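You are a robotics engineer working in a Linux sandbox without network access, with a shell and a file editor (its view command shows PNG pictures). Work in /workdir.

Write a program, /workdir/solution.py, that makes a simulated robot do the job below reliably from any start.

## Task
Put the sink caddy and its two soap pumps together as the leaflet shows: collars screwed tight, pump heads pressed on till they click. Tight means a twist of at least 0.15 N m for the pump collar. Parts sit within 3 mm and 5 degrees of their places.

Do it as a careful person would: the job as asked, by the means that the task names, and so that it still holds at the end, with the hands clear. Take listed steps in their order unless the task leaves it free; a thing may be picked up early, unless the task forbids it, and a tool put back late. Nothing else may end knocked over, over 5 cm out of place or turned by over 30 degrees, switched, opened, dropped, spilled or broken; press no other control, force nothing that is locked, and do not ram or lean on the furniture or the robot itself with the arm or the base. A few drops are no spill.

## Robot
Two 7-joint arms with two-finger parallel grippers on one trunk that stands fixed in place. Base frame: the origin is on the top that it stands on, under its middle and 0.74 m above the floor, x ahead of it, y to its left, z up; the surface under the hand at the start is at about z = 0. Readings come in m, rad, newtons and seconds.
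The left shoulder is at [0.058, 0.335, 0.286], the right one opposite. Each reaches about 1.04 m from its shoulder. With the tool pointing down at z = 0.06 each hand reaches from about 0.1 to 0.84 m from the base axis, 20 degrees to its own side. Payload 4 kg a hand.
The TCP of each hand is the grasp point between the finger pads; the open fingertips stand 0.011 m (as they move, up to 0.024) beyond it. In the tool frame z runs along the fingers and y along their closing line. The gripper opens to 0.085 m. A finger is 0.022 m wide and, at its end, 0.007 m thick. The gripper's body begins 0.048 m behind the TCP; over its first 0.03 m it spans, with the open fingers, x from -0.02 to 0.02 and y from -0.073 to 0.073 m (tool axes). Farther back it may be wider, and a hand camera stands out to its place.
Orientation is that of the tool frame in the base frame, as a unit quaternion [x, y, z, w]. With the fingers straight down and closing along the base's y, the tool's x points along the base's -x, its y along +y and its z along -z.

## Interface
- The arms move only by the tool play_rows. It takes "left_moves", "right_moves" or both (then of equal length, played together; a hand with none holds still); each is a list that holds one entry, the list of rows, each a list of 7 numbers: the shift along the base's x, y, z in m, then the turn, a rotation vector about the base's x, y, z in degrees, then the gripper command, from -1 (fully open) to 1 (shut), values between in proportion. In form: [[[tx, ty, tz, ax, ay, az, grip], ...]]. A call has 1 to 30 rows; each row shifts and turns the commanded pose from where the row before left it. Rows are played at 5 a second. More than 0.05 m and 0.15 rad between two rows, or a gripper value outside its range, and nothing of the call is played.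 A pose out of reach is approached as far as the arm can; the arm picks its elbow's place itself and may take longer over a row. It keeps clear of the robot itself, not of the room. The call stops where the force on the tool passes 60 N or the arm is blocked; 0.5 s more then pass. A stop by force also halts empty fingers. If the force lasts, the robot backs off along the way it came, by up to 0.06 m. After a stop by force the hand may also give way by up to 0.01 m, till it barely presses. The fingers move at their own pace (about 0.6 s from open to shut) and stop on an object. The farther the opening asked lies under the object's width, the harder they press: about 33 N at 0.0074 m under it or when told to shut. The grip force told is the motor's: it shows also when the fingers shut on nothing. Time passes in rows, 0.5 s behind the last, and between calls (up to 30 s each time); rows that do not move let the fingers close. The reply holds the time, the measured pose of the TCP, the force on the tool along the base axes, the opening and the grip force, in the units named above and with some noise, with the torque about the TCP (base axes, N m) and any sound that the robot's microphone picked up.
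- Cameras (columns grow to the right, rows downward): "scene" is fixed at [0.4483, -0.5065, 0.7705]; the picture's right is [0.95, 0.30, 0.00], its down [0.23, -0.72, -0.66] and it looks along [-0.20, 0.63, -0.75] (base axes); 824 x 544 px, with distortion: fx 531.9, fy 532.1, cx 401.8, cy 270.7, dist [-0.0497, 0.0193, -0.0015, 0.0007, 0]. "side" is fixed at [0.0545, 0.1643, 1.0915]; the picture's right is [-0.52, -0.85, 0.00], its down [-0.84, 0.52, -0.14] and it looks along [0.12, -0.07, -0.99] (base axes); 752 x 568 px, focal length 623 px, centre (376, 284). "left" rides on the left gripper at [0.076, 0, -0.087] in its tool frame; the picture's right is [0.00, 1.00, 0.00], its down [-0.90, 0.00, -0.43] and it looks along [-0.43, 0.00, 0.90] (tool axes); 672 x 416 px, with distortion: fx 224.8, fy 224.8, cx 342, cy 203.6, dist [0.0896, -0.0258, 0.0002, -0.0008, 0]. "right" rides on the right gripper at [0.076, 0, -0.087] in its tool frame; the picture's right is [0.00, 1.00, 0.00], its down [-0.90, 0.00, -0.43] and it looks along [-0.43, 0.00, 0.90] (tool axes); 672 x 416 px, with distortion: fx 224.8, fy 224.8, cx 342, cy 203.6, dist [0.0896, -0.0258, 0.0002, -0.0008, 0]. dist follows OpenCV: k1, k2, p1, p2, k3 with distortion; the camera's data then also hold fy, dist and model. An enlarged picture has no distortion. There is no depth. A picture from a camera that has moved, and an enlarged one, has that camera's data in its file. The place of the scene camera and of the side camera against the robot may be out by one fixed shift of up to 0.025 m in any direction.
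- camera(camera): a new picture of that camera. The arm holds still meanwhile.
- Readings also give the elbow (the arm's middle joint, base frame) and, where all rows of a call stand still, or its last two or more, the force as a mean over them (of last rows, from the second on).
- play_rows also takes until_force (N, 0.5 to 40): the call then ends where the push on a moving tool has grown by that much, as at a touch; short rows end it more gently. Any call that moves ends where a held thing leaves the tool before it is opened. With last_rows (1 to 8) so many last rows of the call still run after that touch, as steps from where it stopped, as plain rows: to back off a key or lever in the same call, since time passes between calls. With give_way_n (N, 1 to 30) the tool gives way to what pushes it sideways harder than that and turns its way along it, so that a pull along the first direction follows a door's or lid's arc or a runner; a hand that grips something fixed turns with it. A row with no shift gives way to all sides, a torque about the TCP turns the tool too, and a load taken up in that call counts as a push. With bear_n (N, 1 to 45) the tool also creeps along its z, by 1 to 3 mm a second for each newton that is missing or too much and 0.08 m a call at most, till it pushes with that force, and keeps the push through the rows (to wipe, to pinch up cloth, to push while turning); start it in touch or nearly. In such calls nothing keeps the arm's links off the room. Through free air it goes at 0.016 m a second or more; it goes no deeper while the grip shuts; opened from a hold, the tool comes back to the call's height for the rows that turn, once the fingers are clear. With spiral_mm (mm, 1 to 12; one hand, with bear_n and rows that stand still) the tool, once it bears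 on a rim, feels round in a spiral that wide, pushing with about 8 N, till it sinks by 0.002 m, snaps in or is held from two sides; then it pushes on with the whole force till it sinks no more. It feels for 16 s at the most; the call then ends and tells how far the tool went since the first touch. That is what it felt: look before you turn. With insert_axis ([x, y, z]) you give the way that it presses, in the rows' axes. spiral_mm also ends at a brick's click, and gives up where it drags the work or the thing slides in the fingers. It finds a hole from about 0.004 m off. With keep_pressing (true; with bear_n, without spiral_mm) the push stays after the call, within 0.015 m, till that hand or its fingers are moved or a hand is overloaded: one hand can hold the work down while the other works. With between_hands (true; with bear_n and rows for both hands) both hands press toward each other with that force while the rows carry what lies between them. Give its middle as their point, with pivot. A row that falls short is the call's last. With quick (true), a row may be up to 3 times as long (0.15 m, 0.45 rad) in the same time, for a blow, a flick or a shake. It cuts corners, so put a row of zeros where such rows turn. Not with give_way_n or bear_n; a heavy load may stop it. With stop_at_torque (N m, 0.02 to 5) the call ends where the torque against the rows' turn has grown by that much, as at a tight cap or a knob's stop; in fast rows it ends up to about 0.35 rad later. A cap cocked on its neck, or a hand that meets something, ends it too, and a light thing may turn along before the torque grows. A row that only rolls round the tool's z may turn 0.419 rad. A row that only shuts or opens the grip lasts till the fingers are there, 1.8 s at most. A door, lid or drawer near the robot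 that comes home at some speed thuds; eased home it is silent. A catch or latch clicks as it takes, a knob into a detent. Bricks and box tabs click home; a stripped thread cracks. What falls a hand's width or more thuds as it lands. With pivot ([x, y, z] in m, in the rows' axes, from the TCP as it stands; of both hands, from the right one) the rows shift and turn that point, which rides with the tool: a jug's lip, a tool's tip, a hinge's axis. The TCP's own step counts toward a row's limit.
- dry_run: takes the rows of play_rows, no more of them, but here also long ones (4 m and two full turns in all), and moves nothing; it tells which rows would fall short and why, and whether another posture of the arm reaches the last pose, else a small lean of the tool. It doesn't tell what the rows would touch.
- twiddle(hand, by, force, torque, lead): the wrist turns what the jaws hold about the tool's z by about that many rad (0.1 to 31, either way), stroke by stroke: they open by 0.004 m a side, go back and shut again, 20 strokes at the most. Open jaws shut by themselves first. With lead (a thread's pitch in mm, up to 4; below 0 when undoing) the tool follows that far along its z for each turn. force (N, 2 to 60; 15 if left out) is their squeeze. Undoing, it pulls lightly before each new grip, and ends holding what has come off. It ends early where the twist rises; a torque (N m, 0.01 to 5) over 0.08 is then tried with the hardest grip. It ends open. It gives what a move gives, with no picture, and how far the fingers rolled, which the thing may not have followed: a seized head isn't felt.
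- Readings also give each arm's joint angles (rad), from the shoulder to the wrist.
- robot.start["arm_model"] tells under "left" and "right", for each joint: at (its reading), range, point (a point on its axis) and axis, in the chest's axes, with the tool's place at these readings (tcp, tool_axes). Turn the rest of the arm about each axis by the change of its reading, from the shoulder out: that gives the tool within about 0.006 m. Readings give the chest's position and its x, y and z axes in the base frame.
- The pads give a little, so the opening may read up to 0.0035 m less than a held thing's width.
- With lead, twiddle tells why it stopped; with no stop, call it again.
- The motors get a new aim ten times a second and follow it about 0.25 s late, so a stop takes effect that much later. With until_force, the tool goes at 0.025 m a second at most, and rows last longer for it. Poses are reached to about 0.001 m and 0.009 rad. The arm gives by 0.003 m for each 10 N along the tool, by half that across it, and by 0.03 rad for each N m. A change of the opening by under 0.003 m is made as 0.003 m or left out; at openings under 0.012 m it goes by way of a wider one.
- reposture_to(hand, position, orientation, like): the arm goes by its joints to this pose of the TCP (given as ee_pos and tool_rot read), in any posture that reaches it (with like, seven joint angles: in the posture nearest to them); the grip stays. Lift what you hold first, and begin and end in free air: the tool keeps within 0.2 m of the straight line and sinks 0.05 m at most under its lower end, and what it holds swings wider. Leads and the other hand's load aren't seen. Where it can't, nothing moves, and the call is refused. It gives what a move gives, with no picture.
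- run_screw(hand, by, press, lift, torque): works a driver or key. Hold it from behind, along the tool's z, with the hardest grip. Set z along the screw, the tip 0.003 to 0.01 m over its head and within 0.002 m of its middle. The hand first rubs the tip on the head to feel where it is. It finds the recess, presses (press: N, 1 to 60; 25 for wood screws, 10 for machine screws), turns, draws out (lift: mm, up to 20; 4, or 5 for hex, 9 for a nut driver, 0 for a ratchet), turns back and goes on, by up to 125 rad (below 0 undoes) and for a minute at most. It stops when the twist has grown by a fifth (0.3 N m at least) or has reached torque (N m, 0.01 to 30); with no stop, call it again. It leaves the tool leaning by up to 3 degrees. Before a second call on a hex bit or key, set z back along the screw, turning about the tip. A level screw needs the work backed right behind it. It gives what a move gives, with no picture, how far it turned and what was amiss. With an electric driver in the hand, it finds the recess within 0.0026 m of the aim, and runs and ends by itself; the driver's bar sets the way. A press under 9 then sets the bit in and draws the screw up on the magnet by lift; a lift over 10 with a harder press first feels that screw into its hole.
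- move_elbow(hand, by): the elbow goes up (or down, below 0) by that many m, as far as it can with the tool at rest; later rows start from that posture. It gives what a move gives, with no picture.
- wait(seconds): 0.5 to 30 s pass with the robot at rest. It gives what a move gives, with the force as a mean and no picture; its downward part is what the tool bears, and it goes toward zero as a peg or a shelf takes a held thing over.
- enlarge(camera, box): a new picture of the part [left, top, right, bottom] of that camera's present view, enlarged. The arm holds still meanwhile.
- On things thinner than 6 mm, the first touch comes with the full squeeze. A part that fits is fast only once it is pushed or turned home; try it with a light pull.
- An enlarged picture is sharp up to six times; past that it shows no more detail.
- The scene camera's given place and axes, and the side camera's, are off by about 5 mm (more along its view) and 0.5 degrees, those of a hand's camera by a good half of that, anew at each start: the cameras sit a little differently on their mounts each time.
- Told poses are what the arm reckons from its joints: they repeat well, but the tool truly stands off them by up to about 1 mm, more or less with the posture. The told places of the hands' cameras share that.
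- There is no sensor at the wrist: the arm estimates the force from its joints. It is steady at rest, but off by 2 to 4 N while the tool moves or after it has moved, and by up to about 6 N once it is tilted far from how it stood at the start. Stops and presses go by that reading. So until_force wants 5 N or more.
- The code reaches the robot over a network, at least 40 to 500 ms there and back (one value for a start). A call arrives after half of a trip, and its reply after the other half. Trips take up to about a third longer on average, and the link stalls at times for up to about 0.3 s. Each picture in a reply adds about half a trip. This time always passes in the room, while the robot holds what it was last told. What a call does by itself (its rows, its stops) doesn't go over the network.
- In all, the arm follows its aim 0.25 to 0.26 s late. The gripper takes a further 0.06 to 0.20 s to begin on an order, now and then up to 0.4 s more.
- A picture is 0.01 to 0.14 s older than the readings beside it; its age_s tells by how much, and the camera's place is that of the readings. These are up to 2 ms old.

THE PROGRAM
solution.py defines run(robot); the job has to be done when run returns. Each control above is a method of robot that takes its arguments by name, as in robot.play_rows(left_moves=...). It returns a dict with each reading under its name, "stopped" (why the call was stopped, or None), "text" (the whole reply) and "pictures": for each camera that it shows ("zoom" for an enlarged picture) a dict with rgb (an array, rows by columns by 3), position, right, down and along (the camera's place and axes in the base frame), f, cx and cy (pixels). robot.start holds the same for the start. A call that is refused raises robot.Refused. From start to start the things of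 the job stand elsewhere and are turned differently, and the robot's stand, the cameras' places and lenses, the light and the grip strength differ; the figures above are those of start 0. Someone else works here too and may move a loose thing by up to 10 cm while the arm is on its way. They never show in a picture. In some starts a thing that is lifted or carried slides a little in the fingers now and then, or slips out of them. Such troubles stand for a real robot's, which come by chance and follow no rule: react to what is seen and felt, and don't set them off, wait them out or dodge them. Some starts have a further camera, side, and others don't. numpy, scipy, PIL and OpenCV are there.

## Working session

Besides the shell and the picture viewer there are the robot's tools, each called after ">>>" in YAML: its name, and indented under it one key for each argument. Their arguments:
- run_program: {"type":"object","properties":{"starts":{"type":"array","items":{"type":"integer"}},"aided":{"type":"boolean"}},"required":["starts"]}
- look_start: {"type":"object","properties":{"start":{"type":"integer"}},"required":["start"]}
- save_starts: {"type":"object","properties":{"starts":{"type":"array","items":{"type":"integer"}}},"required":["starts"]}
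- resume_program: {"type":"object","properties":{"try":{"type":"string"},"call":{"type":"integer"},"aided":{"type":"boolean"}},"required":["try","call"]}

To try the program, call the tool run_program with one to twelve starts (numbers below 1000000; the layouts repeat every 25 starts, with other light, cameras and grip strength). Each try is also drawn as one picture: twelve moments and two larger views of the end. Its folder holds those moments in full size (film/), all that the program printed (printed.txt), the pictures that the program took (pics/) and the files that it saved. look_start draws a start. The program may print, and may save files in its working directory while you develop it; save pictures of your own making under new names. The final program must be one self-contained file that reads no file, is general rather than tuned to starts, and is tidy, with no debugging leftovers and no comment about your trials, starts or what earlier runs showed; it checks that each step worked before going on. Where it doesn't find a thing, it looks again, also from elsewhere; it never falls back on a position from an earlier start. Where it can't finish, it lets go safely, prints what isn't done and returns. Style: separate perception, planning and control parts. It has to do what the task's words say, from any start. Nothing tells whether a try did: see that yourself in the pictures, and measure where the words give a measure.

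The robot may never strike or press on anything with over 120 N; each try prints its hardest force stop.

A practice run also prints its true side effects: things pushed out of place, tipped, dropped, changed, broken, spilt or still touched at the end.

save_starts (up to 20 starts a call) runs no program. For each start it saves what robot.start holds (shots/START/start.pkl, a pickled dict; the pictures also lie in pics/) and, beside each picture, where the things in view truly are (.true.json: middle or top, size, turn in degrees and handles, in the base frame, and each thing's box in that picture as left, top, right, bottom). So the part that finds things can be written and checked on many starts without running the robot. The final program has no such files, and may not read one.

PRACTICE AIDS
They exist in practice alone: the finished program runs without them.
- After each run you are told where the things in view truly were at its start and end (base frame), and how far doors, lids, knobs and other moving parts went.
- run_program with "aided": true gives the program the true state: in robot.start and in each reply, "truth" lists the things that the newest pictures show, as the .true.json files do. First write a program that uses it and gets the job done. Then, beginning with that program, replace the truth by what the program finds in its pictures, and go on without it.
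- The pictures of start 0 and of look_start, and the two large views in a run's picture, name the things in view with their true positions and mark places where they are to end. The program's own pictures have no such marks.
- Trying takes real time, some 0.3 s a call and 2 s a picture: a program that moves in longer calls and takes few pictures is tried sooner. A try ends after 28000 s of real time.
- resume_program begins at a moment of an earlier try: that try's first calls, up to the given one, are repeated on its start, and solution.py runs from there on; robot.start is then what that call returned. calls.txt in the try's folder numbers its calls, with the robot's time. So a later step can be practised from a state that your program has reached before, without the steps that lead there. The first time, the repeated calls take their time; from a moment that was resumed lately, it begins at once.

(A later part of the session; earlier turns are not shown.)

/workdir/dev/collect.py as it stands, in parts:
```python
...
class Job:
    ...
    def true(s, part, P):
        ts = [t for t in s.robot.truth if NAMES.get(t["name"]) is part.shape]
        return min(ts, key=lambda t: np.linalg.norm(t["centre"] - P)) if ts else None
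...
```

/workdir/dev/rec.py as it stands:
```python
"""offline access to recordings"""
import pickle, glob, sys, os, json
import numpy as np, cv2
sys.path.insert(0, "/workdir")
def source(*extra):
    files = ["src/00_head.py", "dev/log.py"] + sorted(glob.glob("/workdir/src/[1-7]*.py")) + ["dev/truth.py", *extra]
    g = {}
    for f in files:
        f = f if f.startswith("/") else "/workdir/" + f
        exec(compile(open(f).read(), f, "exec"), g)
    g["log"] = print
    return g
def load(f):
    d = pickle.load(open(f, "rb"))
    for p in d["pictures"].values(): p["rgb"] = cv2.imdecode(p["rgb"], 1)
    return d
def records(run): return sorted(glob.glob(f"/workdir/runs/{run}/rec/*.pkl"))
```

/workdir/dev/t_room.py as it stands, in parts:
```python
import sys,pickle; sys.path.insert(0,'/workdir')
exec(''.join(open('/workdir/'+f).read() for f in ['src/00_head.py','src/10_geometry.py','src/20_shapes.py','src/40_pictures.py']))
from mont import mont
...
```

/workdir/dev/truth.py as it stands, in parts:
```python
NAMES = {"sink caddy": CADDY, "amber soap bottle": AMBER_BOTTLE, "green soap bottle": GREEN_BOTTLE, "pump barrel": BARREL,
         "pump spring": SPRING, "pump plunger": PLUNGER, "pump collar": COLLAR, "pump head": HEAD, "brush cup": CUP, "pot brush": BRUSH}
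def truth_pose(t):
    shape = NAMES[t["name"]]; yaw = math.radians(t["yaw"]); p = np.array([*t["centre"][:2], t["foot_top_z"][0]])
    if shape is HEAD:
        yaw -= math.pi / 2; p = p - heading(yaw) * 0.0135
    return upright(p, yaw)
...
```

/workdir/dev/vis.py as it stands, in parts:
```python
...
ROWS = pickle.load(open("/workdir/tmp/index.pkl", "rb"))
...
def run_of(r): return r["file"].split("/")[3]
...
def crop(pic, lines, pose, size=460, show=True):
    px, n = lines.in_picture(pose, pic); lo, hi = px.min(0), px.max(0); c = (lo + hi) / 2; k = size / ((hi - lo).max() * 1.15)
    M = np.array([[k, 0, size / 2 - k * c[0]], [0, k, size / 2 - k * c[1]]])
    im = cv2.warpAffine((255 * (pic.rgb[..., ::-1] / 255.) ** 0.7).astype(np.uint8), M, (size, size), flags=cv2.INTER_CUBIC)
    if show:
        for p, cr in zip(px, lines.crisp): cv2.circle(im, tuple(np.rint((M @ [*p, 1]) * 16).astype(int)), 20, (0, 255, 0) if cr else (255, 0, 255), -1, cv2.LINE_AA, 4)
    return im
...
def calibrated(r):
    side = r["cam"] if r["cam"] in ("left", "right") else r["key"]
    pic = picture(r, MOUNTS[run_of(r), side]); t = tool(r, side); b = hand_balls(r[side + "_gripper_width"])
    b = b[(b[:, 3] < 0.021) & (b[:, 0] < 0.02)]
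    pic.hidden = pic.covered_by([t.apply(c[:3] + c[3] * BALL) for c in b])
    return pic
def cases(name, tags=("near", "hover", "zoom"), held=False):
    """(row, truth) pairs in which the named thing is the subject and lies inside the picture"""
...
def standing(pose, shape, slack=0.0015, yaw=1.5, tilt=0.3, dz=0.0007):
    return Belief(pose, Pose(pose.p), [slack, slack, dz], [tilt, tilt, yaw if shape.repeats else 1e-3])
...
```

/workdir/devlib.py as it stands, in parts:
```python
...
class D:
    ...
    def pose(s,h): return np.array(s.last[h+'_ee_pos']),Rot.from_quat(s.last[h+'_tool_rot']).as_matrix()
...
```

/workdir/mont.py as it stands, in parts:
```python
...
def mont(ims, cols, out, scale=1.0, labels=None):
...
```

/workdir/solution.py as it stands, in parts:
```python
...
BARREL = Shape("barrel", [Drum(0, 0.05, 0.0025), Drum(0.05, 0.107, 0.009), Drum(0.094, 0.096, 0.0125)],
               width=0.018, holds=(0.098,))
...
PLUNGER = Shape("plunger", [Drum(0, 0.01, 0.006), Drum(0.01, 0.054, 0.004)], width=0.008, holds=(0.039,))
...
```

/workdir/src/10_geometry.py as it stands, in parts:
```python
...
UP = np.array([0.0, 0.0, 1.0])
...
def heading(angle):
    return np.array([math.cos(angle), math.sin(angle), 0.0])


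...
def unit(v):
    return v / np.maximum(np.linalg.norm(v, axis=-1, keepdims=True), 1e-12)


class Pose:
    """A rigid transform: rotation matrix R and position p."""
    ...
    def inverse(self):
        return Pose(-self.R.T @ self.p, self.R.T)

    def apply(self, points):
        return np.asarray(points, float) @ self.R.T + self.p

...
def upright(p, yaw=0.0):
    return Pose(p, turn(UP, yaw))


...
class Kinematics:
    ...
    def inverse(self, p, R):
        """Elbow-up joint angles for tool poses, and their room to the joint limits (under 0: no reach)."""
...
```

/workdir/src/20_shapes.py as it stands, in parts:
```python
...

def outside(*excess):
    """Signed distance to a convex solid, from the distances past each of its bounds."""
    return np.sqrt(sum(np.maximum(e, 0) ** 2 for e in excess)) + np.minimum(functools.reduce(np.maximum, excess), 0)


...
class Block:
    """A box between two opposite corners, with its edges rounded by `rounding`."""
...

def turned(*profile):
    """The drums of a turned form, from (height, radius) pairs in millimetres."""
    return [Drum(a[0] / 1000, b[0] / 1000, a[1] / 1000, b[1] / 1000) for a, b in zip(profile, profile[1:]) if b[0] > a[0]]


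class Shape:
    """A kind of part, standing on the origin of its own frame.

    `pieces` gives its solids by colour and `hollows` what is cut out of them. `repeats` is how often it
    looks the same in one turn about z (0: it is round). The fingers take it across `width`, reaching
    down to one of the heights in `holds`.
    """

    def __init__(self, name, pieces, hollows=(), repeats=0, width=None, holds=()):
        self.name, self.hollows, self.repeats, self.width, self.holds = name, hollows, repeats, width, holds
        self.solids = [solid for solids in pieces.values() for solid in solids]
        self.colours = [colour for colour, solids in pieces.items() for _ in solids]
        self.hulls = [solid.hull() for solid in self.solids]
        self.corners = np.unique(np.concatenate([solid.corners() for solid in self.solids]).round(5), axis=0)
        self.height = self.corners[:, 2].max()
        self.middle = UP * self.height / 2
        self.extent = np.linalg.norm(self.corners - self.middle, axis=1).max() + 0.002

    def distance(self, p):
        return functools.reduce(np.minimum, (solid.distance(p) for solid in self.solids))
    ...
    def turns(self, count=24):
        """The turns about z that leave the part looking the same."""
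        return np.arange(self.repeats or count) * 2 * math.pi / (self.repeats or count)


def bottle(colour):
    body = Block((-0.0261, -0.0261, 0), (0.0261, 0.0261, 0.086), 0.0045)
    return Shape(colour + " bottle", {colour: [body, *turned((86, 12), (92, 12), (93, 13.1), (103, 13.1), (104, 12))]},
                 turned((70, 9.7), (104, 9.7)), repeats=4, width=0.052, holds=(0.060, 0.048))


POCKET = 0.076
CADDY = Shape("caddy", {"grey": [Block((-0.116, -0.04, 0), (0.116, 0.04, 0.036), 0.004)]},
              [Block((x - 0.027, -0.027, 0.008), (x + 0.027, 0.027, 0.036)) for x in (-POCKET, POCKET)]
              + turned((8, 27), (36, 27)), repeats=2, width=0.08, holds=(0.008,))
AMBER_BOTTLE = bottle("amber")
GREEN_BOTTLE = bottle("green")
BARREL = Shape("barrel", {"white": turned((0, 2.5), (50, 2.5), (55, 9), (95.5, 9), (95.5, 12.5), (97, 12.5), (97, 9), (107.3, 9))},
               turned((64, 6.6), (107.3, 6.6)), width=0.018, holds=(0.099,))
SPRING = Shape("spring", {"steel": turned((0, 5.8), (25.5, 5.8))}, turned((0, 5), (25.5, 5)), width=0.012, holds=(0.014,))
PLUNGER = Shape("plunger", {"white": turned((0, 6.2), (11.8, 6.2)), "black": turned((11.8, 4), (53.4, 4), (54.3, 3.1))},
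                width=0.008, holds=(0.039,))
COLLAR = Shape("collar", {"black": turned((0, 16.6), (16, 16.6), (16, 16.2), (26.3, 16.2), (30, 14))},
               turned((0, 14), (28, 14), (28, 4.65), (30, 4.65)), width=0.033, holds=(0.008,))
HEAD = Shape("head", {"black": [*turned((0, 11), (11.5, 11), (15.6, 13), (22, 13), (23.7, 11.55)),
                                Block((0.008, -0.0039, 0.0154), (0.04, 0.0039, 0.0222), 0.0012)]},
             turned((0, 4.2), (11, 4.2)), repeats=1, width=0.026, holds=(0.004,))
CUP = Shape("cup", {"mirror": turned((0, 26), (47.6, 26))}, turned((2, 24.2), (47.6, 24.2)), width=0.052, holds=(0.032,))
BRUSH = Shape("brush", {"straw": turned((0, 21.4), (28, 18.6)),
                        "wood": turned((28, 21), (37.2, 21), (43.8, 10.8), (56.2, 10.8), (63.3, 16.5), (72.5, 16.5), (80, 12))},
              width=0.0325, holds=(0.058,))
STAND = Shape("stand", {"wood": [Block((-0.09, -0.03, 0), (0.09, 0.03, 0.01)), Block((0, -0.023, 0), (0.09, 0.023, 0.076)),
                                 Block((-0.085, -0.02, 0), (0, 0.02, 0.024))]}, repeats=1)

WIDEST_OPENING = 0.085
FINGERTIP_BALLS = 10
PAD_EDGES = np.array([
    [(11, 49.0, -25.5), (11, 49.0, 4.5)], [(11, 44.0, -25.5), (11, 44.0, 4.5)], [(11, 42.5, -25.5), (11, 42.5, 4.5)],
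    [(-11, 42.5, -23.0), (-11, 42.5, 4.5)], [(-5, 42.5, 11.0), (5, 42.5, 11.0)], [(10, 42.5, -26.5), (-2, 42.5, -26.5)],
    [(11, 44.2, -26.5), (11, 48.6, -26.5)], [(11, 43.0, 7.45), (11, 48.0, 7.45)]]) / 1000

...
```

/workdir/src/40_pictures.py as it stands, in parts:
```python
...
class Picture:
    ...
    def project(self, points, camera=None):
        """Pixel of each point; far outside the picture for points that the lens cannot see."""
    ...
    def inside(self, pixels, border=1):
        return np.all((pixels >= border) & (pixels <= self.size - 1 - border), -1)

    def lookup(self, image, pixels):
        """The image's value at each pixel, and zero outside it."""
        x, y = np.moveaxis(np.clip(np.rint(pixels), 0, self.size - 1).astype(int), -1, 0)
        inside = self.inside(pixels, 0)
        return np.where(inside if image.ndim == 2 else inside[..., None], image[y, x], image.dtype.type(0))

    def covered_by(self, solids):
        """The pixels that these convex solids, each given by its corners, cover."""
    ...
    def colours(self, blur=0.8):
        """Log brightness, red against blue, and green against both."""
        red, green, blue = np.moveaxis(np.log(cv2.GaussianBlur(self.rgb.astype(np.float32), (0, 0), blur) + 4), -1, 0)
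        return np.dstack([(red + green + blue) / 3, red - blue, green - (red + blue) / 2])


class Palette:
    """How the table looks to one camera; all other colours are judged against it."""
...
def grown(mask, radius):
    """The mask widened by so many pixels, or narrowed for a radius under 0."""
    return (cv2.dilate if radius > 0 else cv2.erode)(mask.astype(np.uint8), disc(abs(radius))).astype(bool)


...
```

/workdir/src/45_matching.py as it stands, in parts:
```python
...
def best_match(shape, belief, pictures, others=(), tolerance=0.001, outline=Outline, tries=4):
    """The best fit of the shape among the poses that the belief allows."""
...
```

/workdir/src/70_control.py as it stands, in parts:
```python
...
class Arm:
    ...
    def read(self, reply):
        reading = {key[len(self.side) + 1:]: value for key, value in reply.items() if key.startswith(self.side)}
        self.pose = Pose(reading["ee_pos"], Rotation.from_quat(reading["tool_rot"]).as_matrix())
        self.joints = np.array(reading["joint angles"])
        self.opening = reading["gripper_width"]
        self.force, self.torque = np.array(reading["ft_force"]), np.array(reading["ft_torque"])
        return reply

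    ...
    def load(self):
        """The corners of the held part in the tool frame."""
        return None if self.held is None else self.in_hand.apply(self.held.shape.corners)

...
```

```bash
cd /workdir; cat mont.py; cat dev/index.py; cat > dev/t_col.py <<'EOF'
from vis import *
import collections
S = collections.defaultdict(list); pal = {}
for r in ROWS:
    if r["key"] not in ("left", "right") or r["tag"] not in ("start", "survey"): continue
    pic = calibrated(r); k = (run_of(r), r["key"])
    P = Palette(pic); C = pic.colours(0.6)
    pal.setdefault(k, []).append(P.table)
    for t in r["truth"]:
        if t["name"] not in NAMES: continue
        sh = NAMES[t["name"]]; pose = truth_pose(t)
        if unit(pic.camera.p - pose.p)[2] < 0.66: continue
        px = pic.project(pose.apply(sh.corners))
        if not pic.inside(px, 3).all() or pic.lookup(pic.hidden, px).any(): continue
        hulls = sh.hulls
        if sh is BARREL: hulls = [h[h[:, 2] > 0.06] for h in hulls if h[:, 2].max() > 0.06]
        if sh is PLUNGER: hulls = hulls[1:]
        m = grown(pic.covered_by([pose.apply(h) for h in hulls]), -1)
        if m.sum() < 4: continue
        S[sh.name].append((k, np.percentile(C[m] - P.table, [20, 50, 80], axis=0), m.sum()))
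np.set_printoptions(precision=2, suppress=True, linewidth=220)
for k, v in pal.items(): print(k, np.median(v, 0), np.ptp(v, axis=0))
for n, v in S.items():
    A = np.array([a[1] for a in v]); print(n, len(v), "px", np.percentile([a[2] for a in v], [0, 50]))
    for c in range(3): print("   ch", c, "median pct[5,25,50,75,95]", np.percentile(A[:, 1, c], [5, 25, 50, 75, 95]), " p20", np.median(A[:, 0, c]).round(2), "p80", np.median(A[:, 2, c]).round(2))
EOF
cd dev; python t_col.py
```

```text
import sys, cv2, numpy as np
def mont(ims, cols, out, scale=1.0, labels=None):
    ims=[cv2.imread(i) if isinstance(i,str) else i for i in ims]
    ims=[cv2.resize(i,None,fx=scale,fy=scale,interpolation=cv2.INTER_AREA if scale<1 else cv2.INTER_CUBIC) for i in ims]
    h=max(i.shape[0] for i in ims); w=max(i.shape[1] for i in ims)
    rows=(len(ims)+cols-1)//cols
    o=np.zeros((rows*h,cols*w,3),np.uint8)
    for k,i in enumerate(ims):
        i=i.copy()
        if labels: cv2.putText(i,str(labels[k]),(4,16),0,0.5,(0,255,255),1)
        o[k//cols*h:k//cols*h+i.shape[0],k%cols*w:k%cols*w+i.shape[1]]=i
    cv2.imwrite(out,o)
if __name__=='__main__':
    import os
    mont(sys.argv[4:],int(sys.argv[2]),sys.argv[1],float(sys.argv[3]),[os.path.basename(a) for a in sys.argv[4:]])
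"""index of all recorded zoom pictures: which true things they show, how large and from what angle"""
from rec import *
g = source(); globals().update({k: v for k, v in g.items() if not k.startswith("__")})
rows = []
for f in sorted(glob.glob("/workdir/runs/01[57]_*/rec/*.pkl")):
    d = pickle.load(open(f, "rb"))
    for c, p in d["pictures"].items():
        rows.append(dict(file=f, cam=d["cam"], key=c, tag=d["tag"], data={k: v for k, v in p.items() if k != "rgb"}, truth=d.get("truth", []),
                         **{k: v for k, v in d.items() if k.startswith(("left_", "right_"))}))
pickle.dump(rows, open("/workdir/tmp/index.pkl", "wb")); print(len(rows))
('015_start0', 'right') [5.11 0.58 0.06] [0.12 0.09 0.02]
('015_start0', 'left') [5.16 0.54 0.07] [0.21 0.11 0.03]
('015_start26', 'right') [4.99 0.55 0.08] [0.54 0.27 0.05]
('015_start26', 'left') [5.   0.63 0.08] [0.17 0.11 0.02]
('017_start27', 'right') [4.86 0.57 0.07] [0.2  0.05 0.02]
('017_start27', 'left') [4.7  0.57 0.07] [0.31 0.08 0.01]
('017_start28', 'right') [4.57 0.61 0.05] [0.57 0.11 0.01]
('017_start28', 'left') [4.92 0.56 0.04] [0.46 0.04 0.01]
('017_start29', 'right') [4.91 0.54 0.06] [0.12 0.14 0.03]
('017_start29', 'left') [4.99 0.6  0.06] [0.2  0.06 0.01]
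('017_start30', 'right') [4.42 0.66 0.07] [0.12 0.04 0.01]
('017_start30', 'left') [4.72 0.66 0.07] [0.54 0.1  0.02]
('017_start31', 'right') [5.03 0.45 0.04] [0.19 0.12 0.03]
('017_start31', 'left') [4.89 0.5  0.05] [0.32 0.09 0.01]
('017_start32', 'right') [4.9  0.56 0.08] [0.26 0.09 0.01]
('017_start32', 'left') [4.98 0.64 0.07] [0.45 0.07 0.01]
('017_start33', 'right') [5.01 0.65 0.07] [0.24 0.12 0.03]
('017_start33', 'left') [4.86 0.64 0.08] [0.33 0.16 0.02]
('017_start34', 'right') [5.11 0.59 0.07] [0.05 0.16 0.04]
('017_start34', 'left') [5.24 0.6  0.08] [0.31 0.24 0.05]
('017_start35', 'right') [5.04 0.6  0.07] [0.26 0.16 0.03]
('017_start35', 'left') [4.79 0.63 0.08] [0.34 0.06 0.01]
('017_start36', 'right') [5.13 0.58 0.08] [0.33 0.19 0.03]
('017_start36', 'left') [5.13 0.53 0.09] [0.27 0.15 0.02]
green bottle 36 px [ 997. 1828.]
   ch 0 median pct[5,25,50,75,95] [-1.04 -0.58 -0.47 -0.32  0.  ]  p20 -0.65 p80 -0.31
   ch 1 median pct[5,25,50,75,95] [-0.81 -0.74 -0.66 -0.6  -0.47]  p20 -0.8 p80 -0.41
   ch 2 median pct[5,25,50,75,95] [0.25 0.31 0.34 0.35 0.42]  p20 0.24 p80 0.42
spring 93 px [38. 70.]
   ch 0 median pct[5,25,50,75,95] [-0.8  -0.33 -0.22 -0.11  0.22]  p20 -0.36 p80 -0.03
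   ch 1 median pct[5,25,50,75,95] [-0.46 -0.39 -0.33 -0.28 -0.19]  p20 -0.43 p80 -0.22
   ch 2 median pct[5,25,50,75,95] [-0.08 -0.07 -0.06 -0.05 -0.04]  p20 -0.07 p80 -0.05
brush 42 px [520.  747.5]
   ch 0 median pct[5,25,50,75,95] [-0.28 -0.15  0.03  0.16  0.28]  p20 -0.3 p80 0.23
   ch 1 median pct[5,25,50,75,95] [-0.19 -0.12 -0.08 -0.04  0.03]  p20 -0.18 p80 -0.01
   ch 2 median pct[5,25,50,75,95] [-0.03 -0.02 -0.01 -0.    0.01]  p20 -0.02 p80 0.01
collar 96 px [192.  344.5]
   ch 0 median pct[5,25,50,75,95] [-1.31 -1.07 -0.95 -0.84 -0.44]  p20 -1.23 p80 -0.79
   ch 1 median pct[5,25,50,75,95] [-0.54 -0.46 -0.4  -0.3  -0.21]  p20 -0.56 p80 -0.12
   ch 2 median pct[5,25,50,75,95] [-0.09 -0.08 -0.07 -0.06 -0.04]  p20 -0.09 p80 -0.03
head 87 px [137. 286.]
   ch 0 median pct[5,25,50,75,95] [-1.3  -1.   -0.84 -0.6  -0.26]  p20 -1.03 p80 -0.66
   ch 1 median pct[5,25,50,75,95] [-0.54 -0.47 -0.42 -0.35 -0.24]  p20 -0.56 p80 -0.16
   ch 2 median pct[5,25,50,75,95] [-0.09 -0.07 -0.07 -0.06 -0.05]  p20 -0.08 p80 -0.04
amber bottle 37 px [1071. 1590.]
   ch 0 median pct[5,25,50,75,95] [-1.04 -0.8  -0.57 -0.37 -0.17]  p20 -0.76 p80 -0.27
   ch 1 median pct[5,25,50,75,95] [0.43 0.86 0.98 1.11 1.29]  p20 0.61 p80 1.27
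   ch 2 median pct[5,25,50,75,95] [-0.02  0.11  0.17  0.21  0.26]  p20 0.05 p80 0.27
cup 35 px [ 560. 1034.]
   ch 0 median pct[5,25,50,75,95] [-0.61 -0.38 -0.27 -0.07  0.3 ]  p20 -0.5 p80 -0.13
   ch 1 median pct[5,25,50,75,95] [-0.64 -0.58 -0.53 -0.4  -0.06]  p20 -0.6 p80 0.01
   ch 2 median pct[5,25,50,75,95] [-0.09 -0.08 -0.07 -0.06 -0.02]  p20 -0.08 p80 -0.01
barrel 79 px [165. 234.]
   ch 0 median pct[5,25,50,75,95] [-0.1   0.08  0.27  0.32  0.51]  p20 -0.02 p80 0.39
   ch 1 median pct[5,25,50,75,95] [-0.56 -0.54 -0.51 -0.48 -0.34]  p20 -0.54 p80 -0.46
   ch 2 median pct[5,25,50,75,95] [-0.07 -0.07 -0.06 -0.05 -0.04]  p20 -0.07 p80 -0.06
plunger 92 px [28.  61.5]
   ch 0 median pct[5,25,50,75,95] [-1.33 -0.91 -0.78 -0.54 -0.15]  p20 -1.03 p80 -0.41
   ch 1 median pct[5,25,50,75,95] [-0.31 -0.21 -0.14 -0.09  0.02]  p20 -0.27 p80 -0.05
   ch 2 median pct[5,25,50,75,95] [-0.06 -0.05 -0.03 -0.02 -0.01]  p20 -0.06 p80 -0.02
caddy 24 px [3043.  6147.5]
   ch 0 median pct[5,25,50,75,95] [-0.76 -0.42 -0.19 -0.05  0.1 ]  p20 -0.71 p80 0.07
   ch 1 median pct[5,25,50,75,95] [-0.6  -0.57 -0.54 -0.52 -0.49]  p20 -0.56 p80 -0.5
   ch 2 median pct[5,25,50,75,95] [-0.07 -0.06 -0.05 -0.05 -0.04]  p20 -0.06 p80 -0.05
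```

```bash
cd /workdir/dev; cat > t_wide.py <<'EOF'
from vis import *
rs = [r for r in ROWS if r["key"] in ("left", "right") and r["tag"] == "survey"]
pick = [r for r in rs if any(t["name"] == "pot brush" for t in r["truth"])]
sel = []
for r in pick:
    pic = calibrated(r); t = [t for t in r["truth"] if t["name"] == "pot brush"][0]; px = pic.project(np.array(t["centre"]))
    if pic.inside(px, 30) and px[1] < 230 and run_of(r) not in [run_of(s) for s in sel]: sel.append(r)
ims = [calibrated(r).rgb[:300, :, ::-1].copy() for r in sel[2:10]]
mont(ims, 2, "/workdir/tmp/m.png", 1.4, [run_of(r) for r in sel[2:10]])
EOF
python t_wide.py
```

```text
(no output)
```

View /workdir/tmp/m.png

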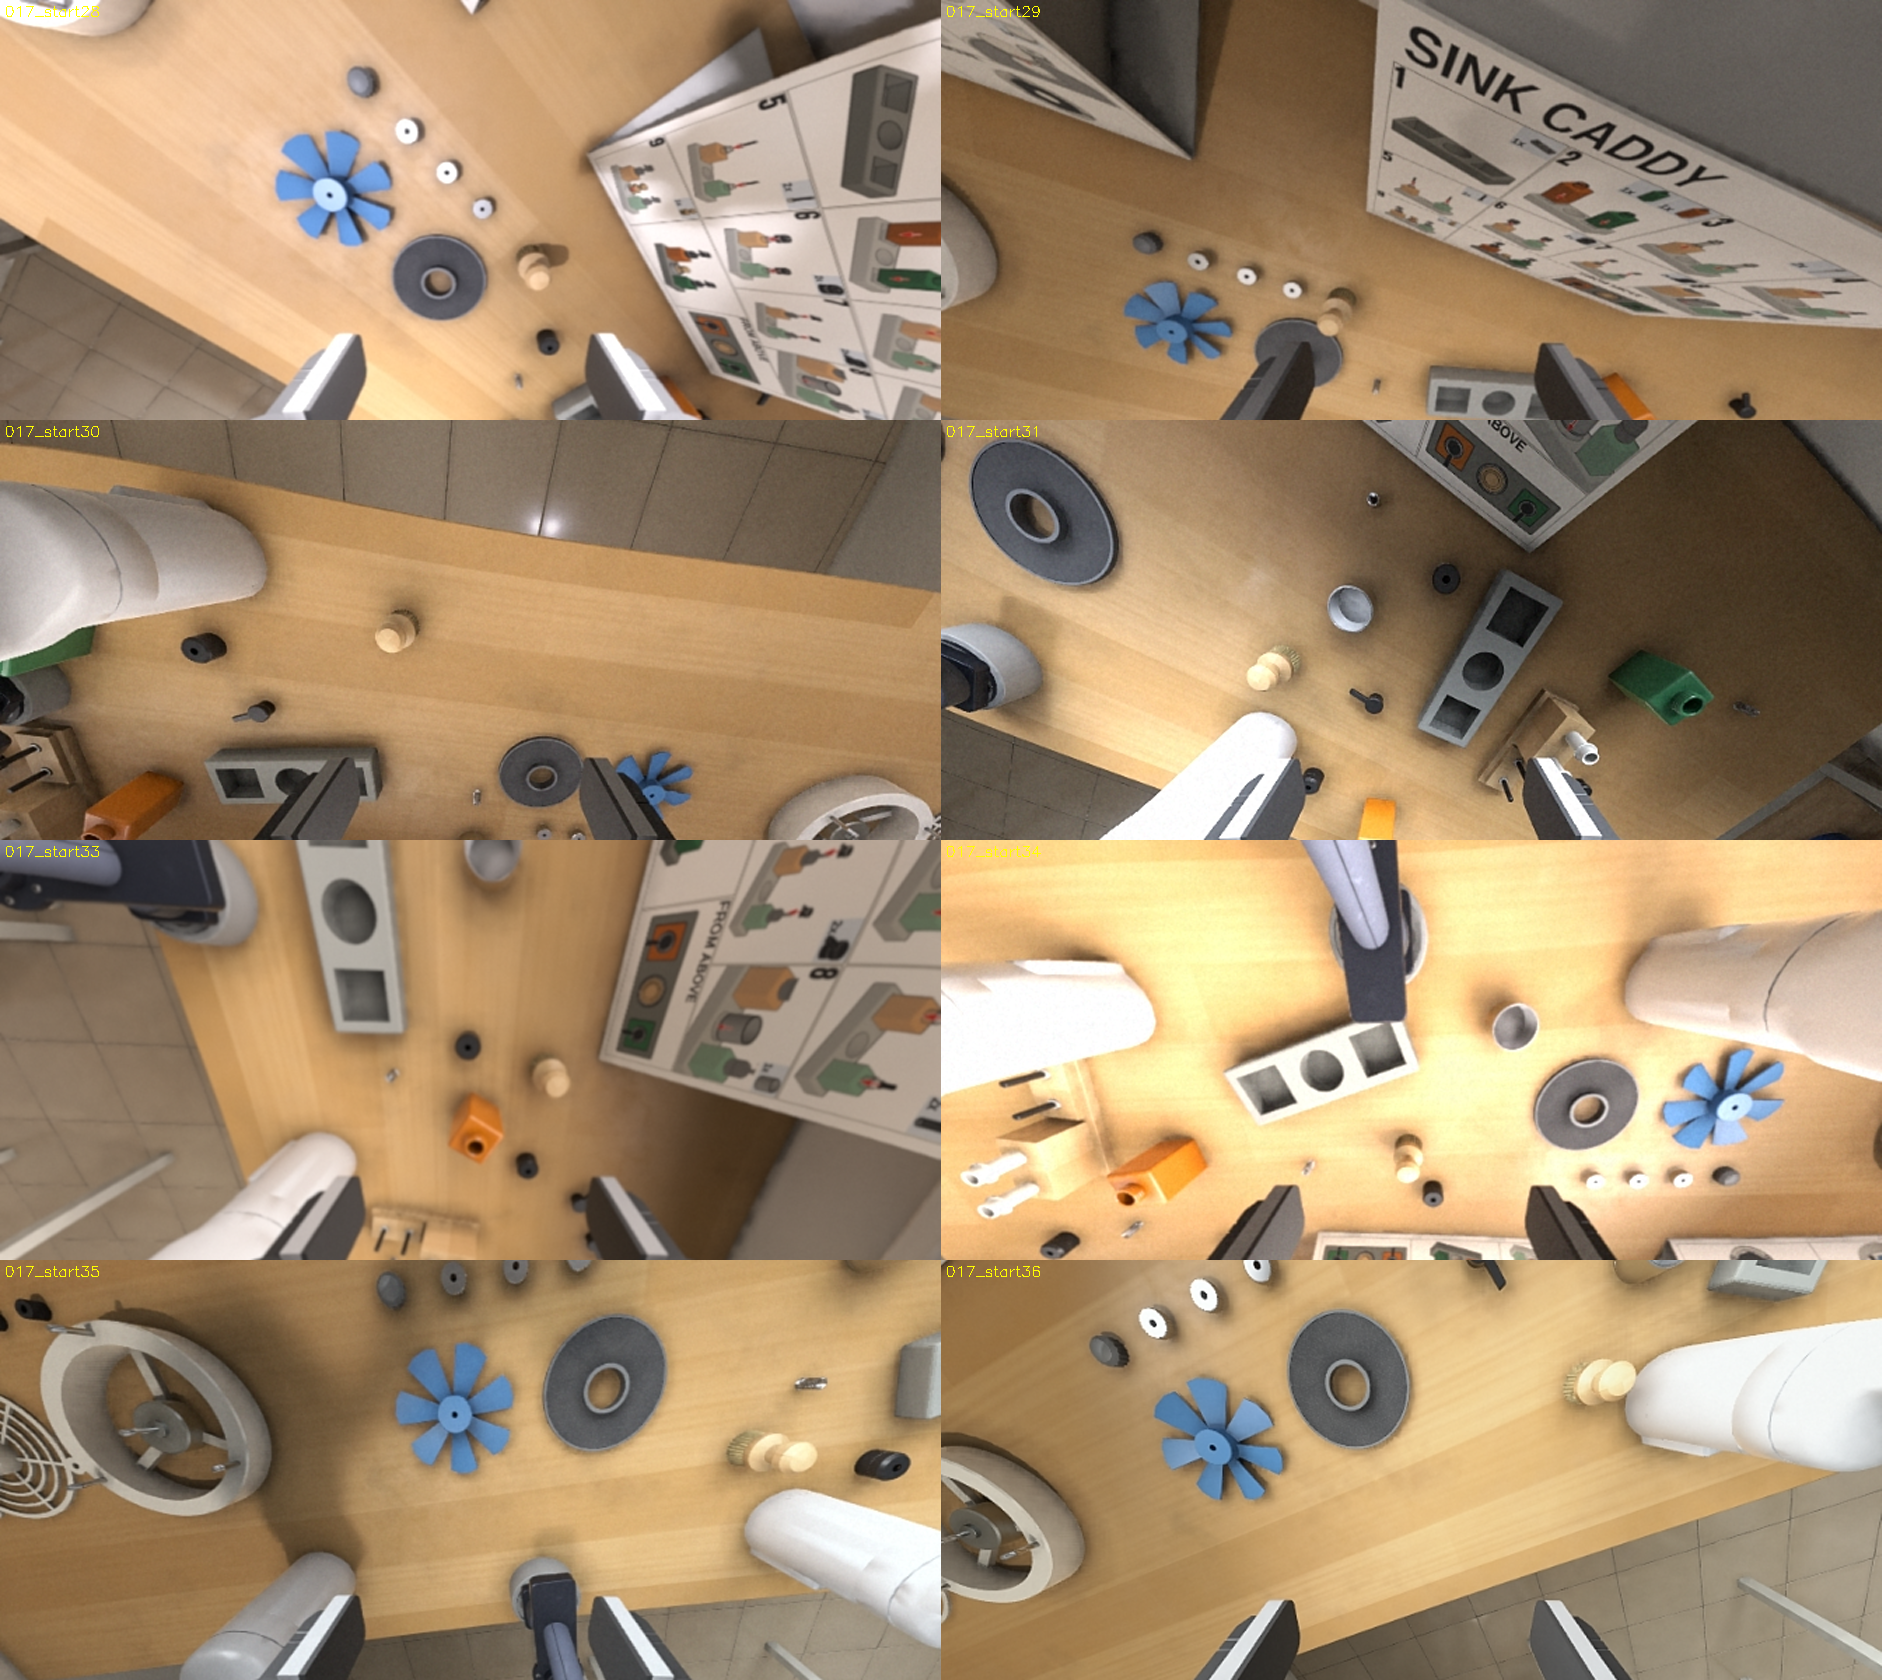

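```bash
cd /workdir; python - <<'EOF'
import json, glob
for k in range(12):
    th = {}
    for f in glob.glob(f"shots/{k}/pics/*.true.json"):
        d = json.load(open(f))
        for t in d["things"]: th[t["name"], tuple(t["centre"])] = t
    c = [t for t in th.values() if t["name"] == "sink caddy"][0]
    print(k, c["centre"], c["yaw"], [(t["centre"][:2], t["yaw"]) for t in th.values() if t["name"] == "leaflet"], [k for k in d if k != "things"])
print(c)
print(sorted({n for n, _ in th}))
EOF
grep -h twiddle runs/01*/log.txt | cut -c1-420 | head -12; ls runs
```

```text
0 [0.3, 0.078, 0.018] -168.0 [] ['time_s']
1 [0.315, -0.424, 0.018] 178.0 [([0.551, -0.083], -86.0)] ['time_s']
2 [0.364, -0.418, 0.018] 1.0 [([0.602, -0.288], -93.0)] ['time_s']
3 [0.178, 0.095, 0.018] -139.0 [([0.54, -0.003], -143.0)] ['time_s']
4 [0.31, 0.284, 0.018] -74.0 [] ['time_s']
5 [0.316, 0.165, 0.018] -127.0 [] ['time_s']
6 [0.332, -0.539, 0.018] -175.0 [([0.57, -0.298], -90.0)] ['time_s']
7 [0.214, -0.307, 0.018] -108.0 [] ['time_s']
8 [0.157, -0.015, 0.018] 92.0 [([0.553, 0.048], -92.0)] ['time_s']
9 [0.137, -0.087, 0.018] 108.0 [([0.541, 0.05], -95.0)] ['time_s']
10 [0.247, -0.522, 0.018] 104.0 [] ['time_s']
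11 [0.226, 0.199, 0.018] -30.0 [] ['time_s']
{'name': 'sink caddy', 'centre': [0.226, 0.199, 0.018], 'size': [0.232, 0.08, 0.036], 'yaw': -30.0, 'tilt': 0, 'foot_top_z': [0.0, 0.036], 'box': [-14, -14, 19, 78]}
['amber soap bottle', 'brush cup', 'drip stand', 'green soap bottle', 'pot brush', 'pump barrel', 'pump collar', 'pump head', 'pump plunger', 'pump spring', 'sink caddy']
  102    1 twiddle {'hand': 'right', 'by': 6.3, 'force': 15, 'torque': 0.25, 'lead': 3} -> None | ['t: 344.6', 'fingers rolled: 6.301', 'strokes: 3'] [0.3752 0.093  0.1368] 0.0 -1.48 0.0504 [-0.7  0.8  0.8] [-0.18 -0.26 -0.04]
  151    1 twiddle {'hand': 'right', 'by': 6.3, 'force': 15, 'torque': 0.25, 'lead': 3} -> None | ['t: 377.9', 'fingers rolled: 6.301', 'strokes: 4'] [0.3744 0.093  0.1348] 0.0 -1.571 0.05 [ 0.4 -2.   1.1] [ 0.39  0.07 -0.1 ]
  217    2 twiddle {'hand': 'right', 'by': 6.3, 'force': 15, 'torque': 0.25, 'lead': 3} -> None | ['t: 411.1', 'fingers rolled: 6.301', 'strokes: 4'] [0.3741 0.093  0.1322] 0.0 -1.595 0.05 [-0.6 -0.9 -0.1] [ 0.08 -0.11 -0.08]
  136    2 twiddle {'hand': 'right', 'by': 2, 'force': 15, 'torque': 0.22, 'lead': 3} -> None | ['t: 375.9', 'fingers rolled: 2.007', 'strokes: 2'] [0.3751 0.0931 0.1311] -1.18 -1.728 0.0504 [-0.9  0.1 -0.9] [-0.05 -0.31 -0.08]
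  170    2 twiddle {'hand': 'right', 'by': 2, 'force': 15, 'torque': 0.22, 'lead': 3} -> None | ['t: 391.9', 'fingers rolled: 2.007', 'strokes: 3'] [0.3753 0.0935 0.1303] 0.0 -2.402 0.05 [-1.9 -1.9  0.3] [ 0.24 -0.37 -0.05]
  190    2 twiddle {'hand': 'right', 'by': 2, 'force': 15, 'torque': 0.22, 'lead': 3} -> the twist at the wrist rose to the torque asked for | ['t: 404.7', 'fingers rolled: 0.192', 'strokes: 2', 'stopped: the twist at the wrist rose to the torque asked for'] [0.3758 0.0932 0.1302] -0.64 -2.723 0.05 [-1.  -0.8  0.7] [ 0.01 -0.04 -0.09]
001_start0
003_start0
004_start0
005_start25
006_start0
007_start0
008_start0
009_start100
009_start50
009_start75
010_start25
010_start50
010_start75
011_start75
012_start75
013_start75
014_start75
015_start0
015_start26
016_start25
017_start27
017_start28
017_start29
017_start30
017_start31
017_start32
017_start33
017_start34
017_start35
017_start36
```

View /workdir/start0/pics/000_scene.png

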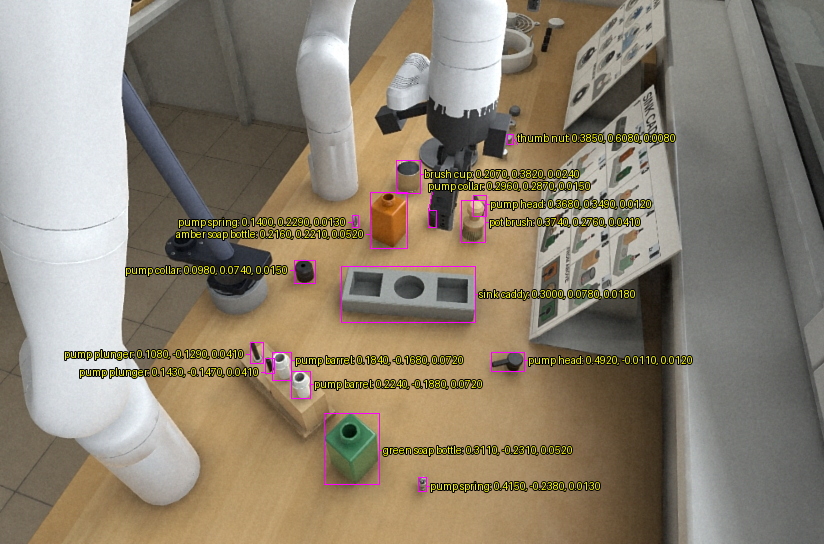

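```bash
cd /workdir; python - <<'EOF'
import re
p = "src/20_shapes.py"; s = open(p).read()
s = s.replace('''def turned(*profile):''', '''class Placed:
    """A solid moved to a pose."""

    def __init__(self, solid, pose):
        self.solid, self.pose = solid, pose

    def distance(self, p):
        return self.solid.distance((p - self.pose.p) @ self.pose.R)

    def hull(self):
        return self.pose.apply(self.solid.hull())

    def corners(self):
        return self.pose.apply(self.solid.corners())

    def lines(self, eye, spacing, hollow=False):
        for points, along, crispness in self.solid.lines(self.pose.inverse().apply(eye), spacing, hollow):
            yield self.pose.apply(points), along @ self.pose.R.T, crispness


def turned(*profile):''')
s = s.replace('''    looks the same in one turn about z (0: it is round). The fingers take it across `width`, reaching
    down to one of the heights in `holds`.
    """

    def __init__(self, name, pieces, hollows=(), repeats=0, width=None, holds=()):
        self.name, self.hollows, self.repeats, self.width, self.holds = name, hollows, repeats, width, holds
''', '''    looks the same in one turn about z (0: it is round). The fingers take it across `width`, reaching
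    down to one of the heights in `holds`. It can lie on the table with one of `undersides` pointing down.
    """

    def __init__(self, name, pieces, hollows=(), repeats=0, width=None, holds=(), undersides=(FOOT,)):
        self.name, self.hollows, self.repeats, self.width, self.holds = name, hollows, repeats, width, holds
        self.undersides = undersides
''')
s = s.replace('''        return np.arange(self.repeats or count) * 2 * math.pi / (self.repeats or count)

''', '''        return np.arange(self.repeats or count) * 2 * math.pi / (self.repeats or count)

    @functools.cached_property
    def rests(self):
        """The poses in which it rests on the table with its middle over the origin."""
        turns = [Rotation.align_vectors([-UP], [down])[0].as_matrix() for down in self.undersides]
        return [Pose([*-(R @ self.middle)[:2], -(np.concatenate(self.hulls) @ R[2]).min()], R) for R in turns]

    @functools.cached_property
    def flesh(self):
        """For each colour, a few points spread through the pieces of that colour that no other colour covers."""
        points = np.random.default_rng(0).uniform(self.corners.min(0), self.corners.max(0), (20000, 3))
        within = {colour: np.min([s.distance(points) for s, c in zip(self.solids, self.colours) if c == colour], 0)
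                  for colour in self.colours}
        covered = np.sum([distance < 0.006 for distance in within.values()], 0) > 1
        flesh = {colour: points[(distance < -0.0015) & ~covered][:12] for colour, distance in within.items()}
        return {colour: points for colour, points in flesh.items() if len(points)}


class Group(Shape):
    """Several shapes that stand together, each at its pose."""

    def __init__(self, members):
        self.members, pieces = members, {}
        for shape, pose in members:
            for colour, solid in zip(shape.colours, shape.solids):
                pieces.setdefault(colour, []).append(Placed(solid, pose))
        hollows = [Placed(hollow, pose) for shape, pose in members for hollow in shape.hollows]
        super().__init__(members[0][0].name, pieces, hollows, repeats=members[0][0].repeats)

    def contains(self, p, depth=0.0002):
        return np.any([shape.contains((p - pose.p) @ pose.R, depth) for shape, pose in self.members], 0)

''')
s = s.replace('''def outside(*excess):''', '''FOOT, SIDE, TOP = (0, 0, -1), (1, 0, 0), (0, 0, 1)


def outside(*excess):''').replace('''float))


FOOT,''', '''float))
FOOT,''')
a = s.index("def bottle(colour):"); b = s.index("WIDEST_OPENING")
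s = s[:a] + '''def bottle(colour):
    body = Block((-0.0261, -0.0261, 0), (0.0261, 0.0261, 0.086), 0.0045)
    return Shape(colour + " bottle", {colour: [body, *turned((86, 12), (92, 12), (93, 13.1), (103, 13.1), (104, 12))]},
                 turned((70, 9.7), (104, 9.7)), repeats=4, width=0.052, holds=(0.060, 0.048), undersides=(FOOT, SIDE))


POCKET = 0.076
CADDY = Shape("caddy", {"grey": [Block((-0.116, -0.04, 0), (0.116, 0.04, 0.036), 0.004)]},
              [Block((x - 0.027, -0.027, 0.008), (x + 0.027, 0.027, 0.036)) for x in (-POCKET, POCKET)]
              + turned((8, 27), (36, 27)), repeats=2, width=0.08, holds=(0.008,))
AMBER_BOTTLE = bottle("amber")
GREEN_BOTTLE = bottle("green")
BARREL = Shape("barrel", {"white": turned((0, 2.5), (50, 2.5), (55, 9), (95.5, 9), (95.5, 12.5), (97, 12.5), (97, 9), (107.3, 9))},
               turned((64, 6.6), (107.3, 6.6)), width=0.018, holds=(0.099, 0.07), undersides=((1, 0, -0.095),))
SPRING = Shape("spring", {"steel": turned((0, 5.8), (25.5, 5.8))}, turned((0, 5), (25.5, 5)),
               width=0.012, holds=(0.014,), undersides=(FOOT, SIDE))
PLUNGER = Shape("plunger", {"white": turned((0, 6.2), (11.8, 6.2)), "black": turned((11.8, 4), (53.4, 4), (54.3, 3.1))},
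                width=0.008, holds=(0.039,), undersides=(FOOT, (1, 0, 0.05)))
COLLAR = Shape("collar", {"black": turned((0, 16.6), (16, 16.6), (16, 16.2), (26.3, 16.2), (30, 14))},
               turned((0, 14), (28, 14), (28, 4.65), (30, 4.65)), width=0.033, holds=(0.008,), undersides=(FOOT, SIDE, TOP))
HEAD = Shape("head", {"black": [*turned((0, 11), (11.5, 11), (15.6, 13), (22, 13), (23.7, 11.55)),
                                Block((0.008, -0.0039, 0.0154), (0.04, 0.0039, 0.0222), 0.0012)]},
             turned((0, 4.2), (11, 4.2)), repeats=1, width=0.026, holds=(0.004,),
             undersides=(FOOT, TOP, (0.23, 0.97, -0.13), (0.23, -0.97, -0.13)))
CUP = Shape("cup", {"mirror": turned((0, 26), (47.6, 26))}, turned((2, 24.2), (47.6, 24.2)),
            width=0.052, holds=(0.032,), undersides=(FOOT, SIDE, TOP))
BRUSH = Shape("brush", {"wood": turned((0, 21.4), (28, 18.6), (28, 21), (37.2, 21), (43.8, 10.8), (56.2, 10.8),
                                       (63.3, 16.5), (72.5, 16.5), (80, 12))},
              width=0.0325, holds=(0.058,), undersides=(FOOT, (1, 0, 0.05)))
STAND = Shape("stand", {"wood": [Block((-0.09, -0.03, 0), (0.09, 0.03, 0.01)), Block((0, -0.023, 0), (0.09, 0.023, 0.076)),
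                                 Block((-0.085, -0.02, 0), (0, 0.02, 0.024))]}, repeats=1)
STAND_SEATS = [(BARREL, Pose((0.022, 0, 0.018))), (BARREL, Pose((0.0665, 0, 0.018))),
               (PLUNGER, Pose((-0.0245, 0, 0.014))), (PLUNGER, Pose((-0.0645, 0, 0.014)))]

''' + s[b:]
open(p, "w").write(s)
EOF
python - <<'EOF'
import json, glob, numpy as np
for k in range(12):
    th = {}
    for f in glob.glob(f"/workdir/shots/{k}/pics/*.true.json"):
        for t in json.load(open(f))["things"]: th[t["name"], tuple(t["centre"])] = t
    st = [t for t in th.values() if t["name"] == "drip stand"]
    if not st: print(k, "none"); continue
    st = st[0]; a = np.radians(st["yaw"]); R = np.array([[np.cos(a), np.sin(a)], [-np.sin(a), np.cos(a)]])
    print(k, st["size"], st["foot_top_z"], sorted((t["name"][5:8], (R @ (np.array(t["centre"][:2]) - st["centre"][:2]) * 1000).round(1).tolist(), t["tilt"]) for t in th.values() if t["name"] in ("pump barrel", "pump plunger")))
EOF
cd /workdir/dev; cat > t_st.py <<'EOF'
from vis import *
cs = cases("drip stand", ("zoom",)); ims = []
G_ = Group([(STAND, Pose())] + STAND_SEATS)
for r, t, s in cs[:8]:
    pic = calibrated(r); b = np.mean([x["centre"] for x in r["truth"] if x["name"] == "pump barrel"] or [t["centre"]], 0)
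    yaw = np.radians(t["yaw"])
    if heading(yaw) @ (b - t["centre"]) < 0: yaw += np.pi
    pose = upright([*t["centre"][:2], 0], yaw)
    m = best_match(G_, standing(pose, G_), [pic]); print(m.support, m.change)
    ims.append(crop(pic, m.views[0][1], m.pose))
mont(ims, 4, "/workdir/tmp/m.png")
EOF
python t_st.py
```

```text
0 none
1 none
2 none
3 none
4 none
5 none
6 none
7 [0.06, 0.18, 0.076] [0.0, 0.076] [('bar', [-0.7, 66.4], 0), ('bar', [-0.2, 22.1], 0), ('plu', [-0.1, -24.4], 0), ('plu', [0.0, -64.5], 0)]
8 none
9 none
10 none
11 [0.06, 0.18, 0.076] [0.0, 0.076] [('bar', [-1.1, 22.2], 0), ('bar', [-1.1, 66.3], 0), ('plu', [-0.1, -64.4], 0), ('plu', [0.0, -23.9], 0)]
0.0354152288919662 [-0.     -0.0003  0.      0.0002 -0.0003  0.001 ]
0.049240858493426694 [ 0.0002 -0.0003 -0.      0.0001 -0.      0.0027]
0.03342173527420992 [ 0.     -0.0003 -0.      0.0004  0.      0.0033]
0.2068166784966637 [ 0.0009 -0.003  -0.0001  0.0014 -0.0002  0.0118]
0.049374800189802316 [-0.0001 -0.0002  0.      0.0004 -0.0002  0.0012]
0.07359599499288294 [ 0.0002 -0.0002 -0.      0.0001  0.0006  0.0092]
0.046389141400392055 [-0.0001 -0.0003 -0.      0.0002  0.     -0.0005]
0.06404899440938552 [-0.0001  0.0004 -0.      0.     -0.0001 -0.0091]
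```

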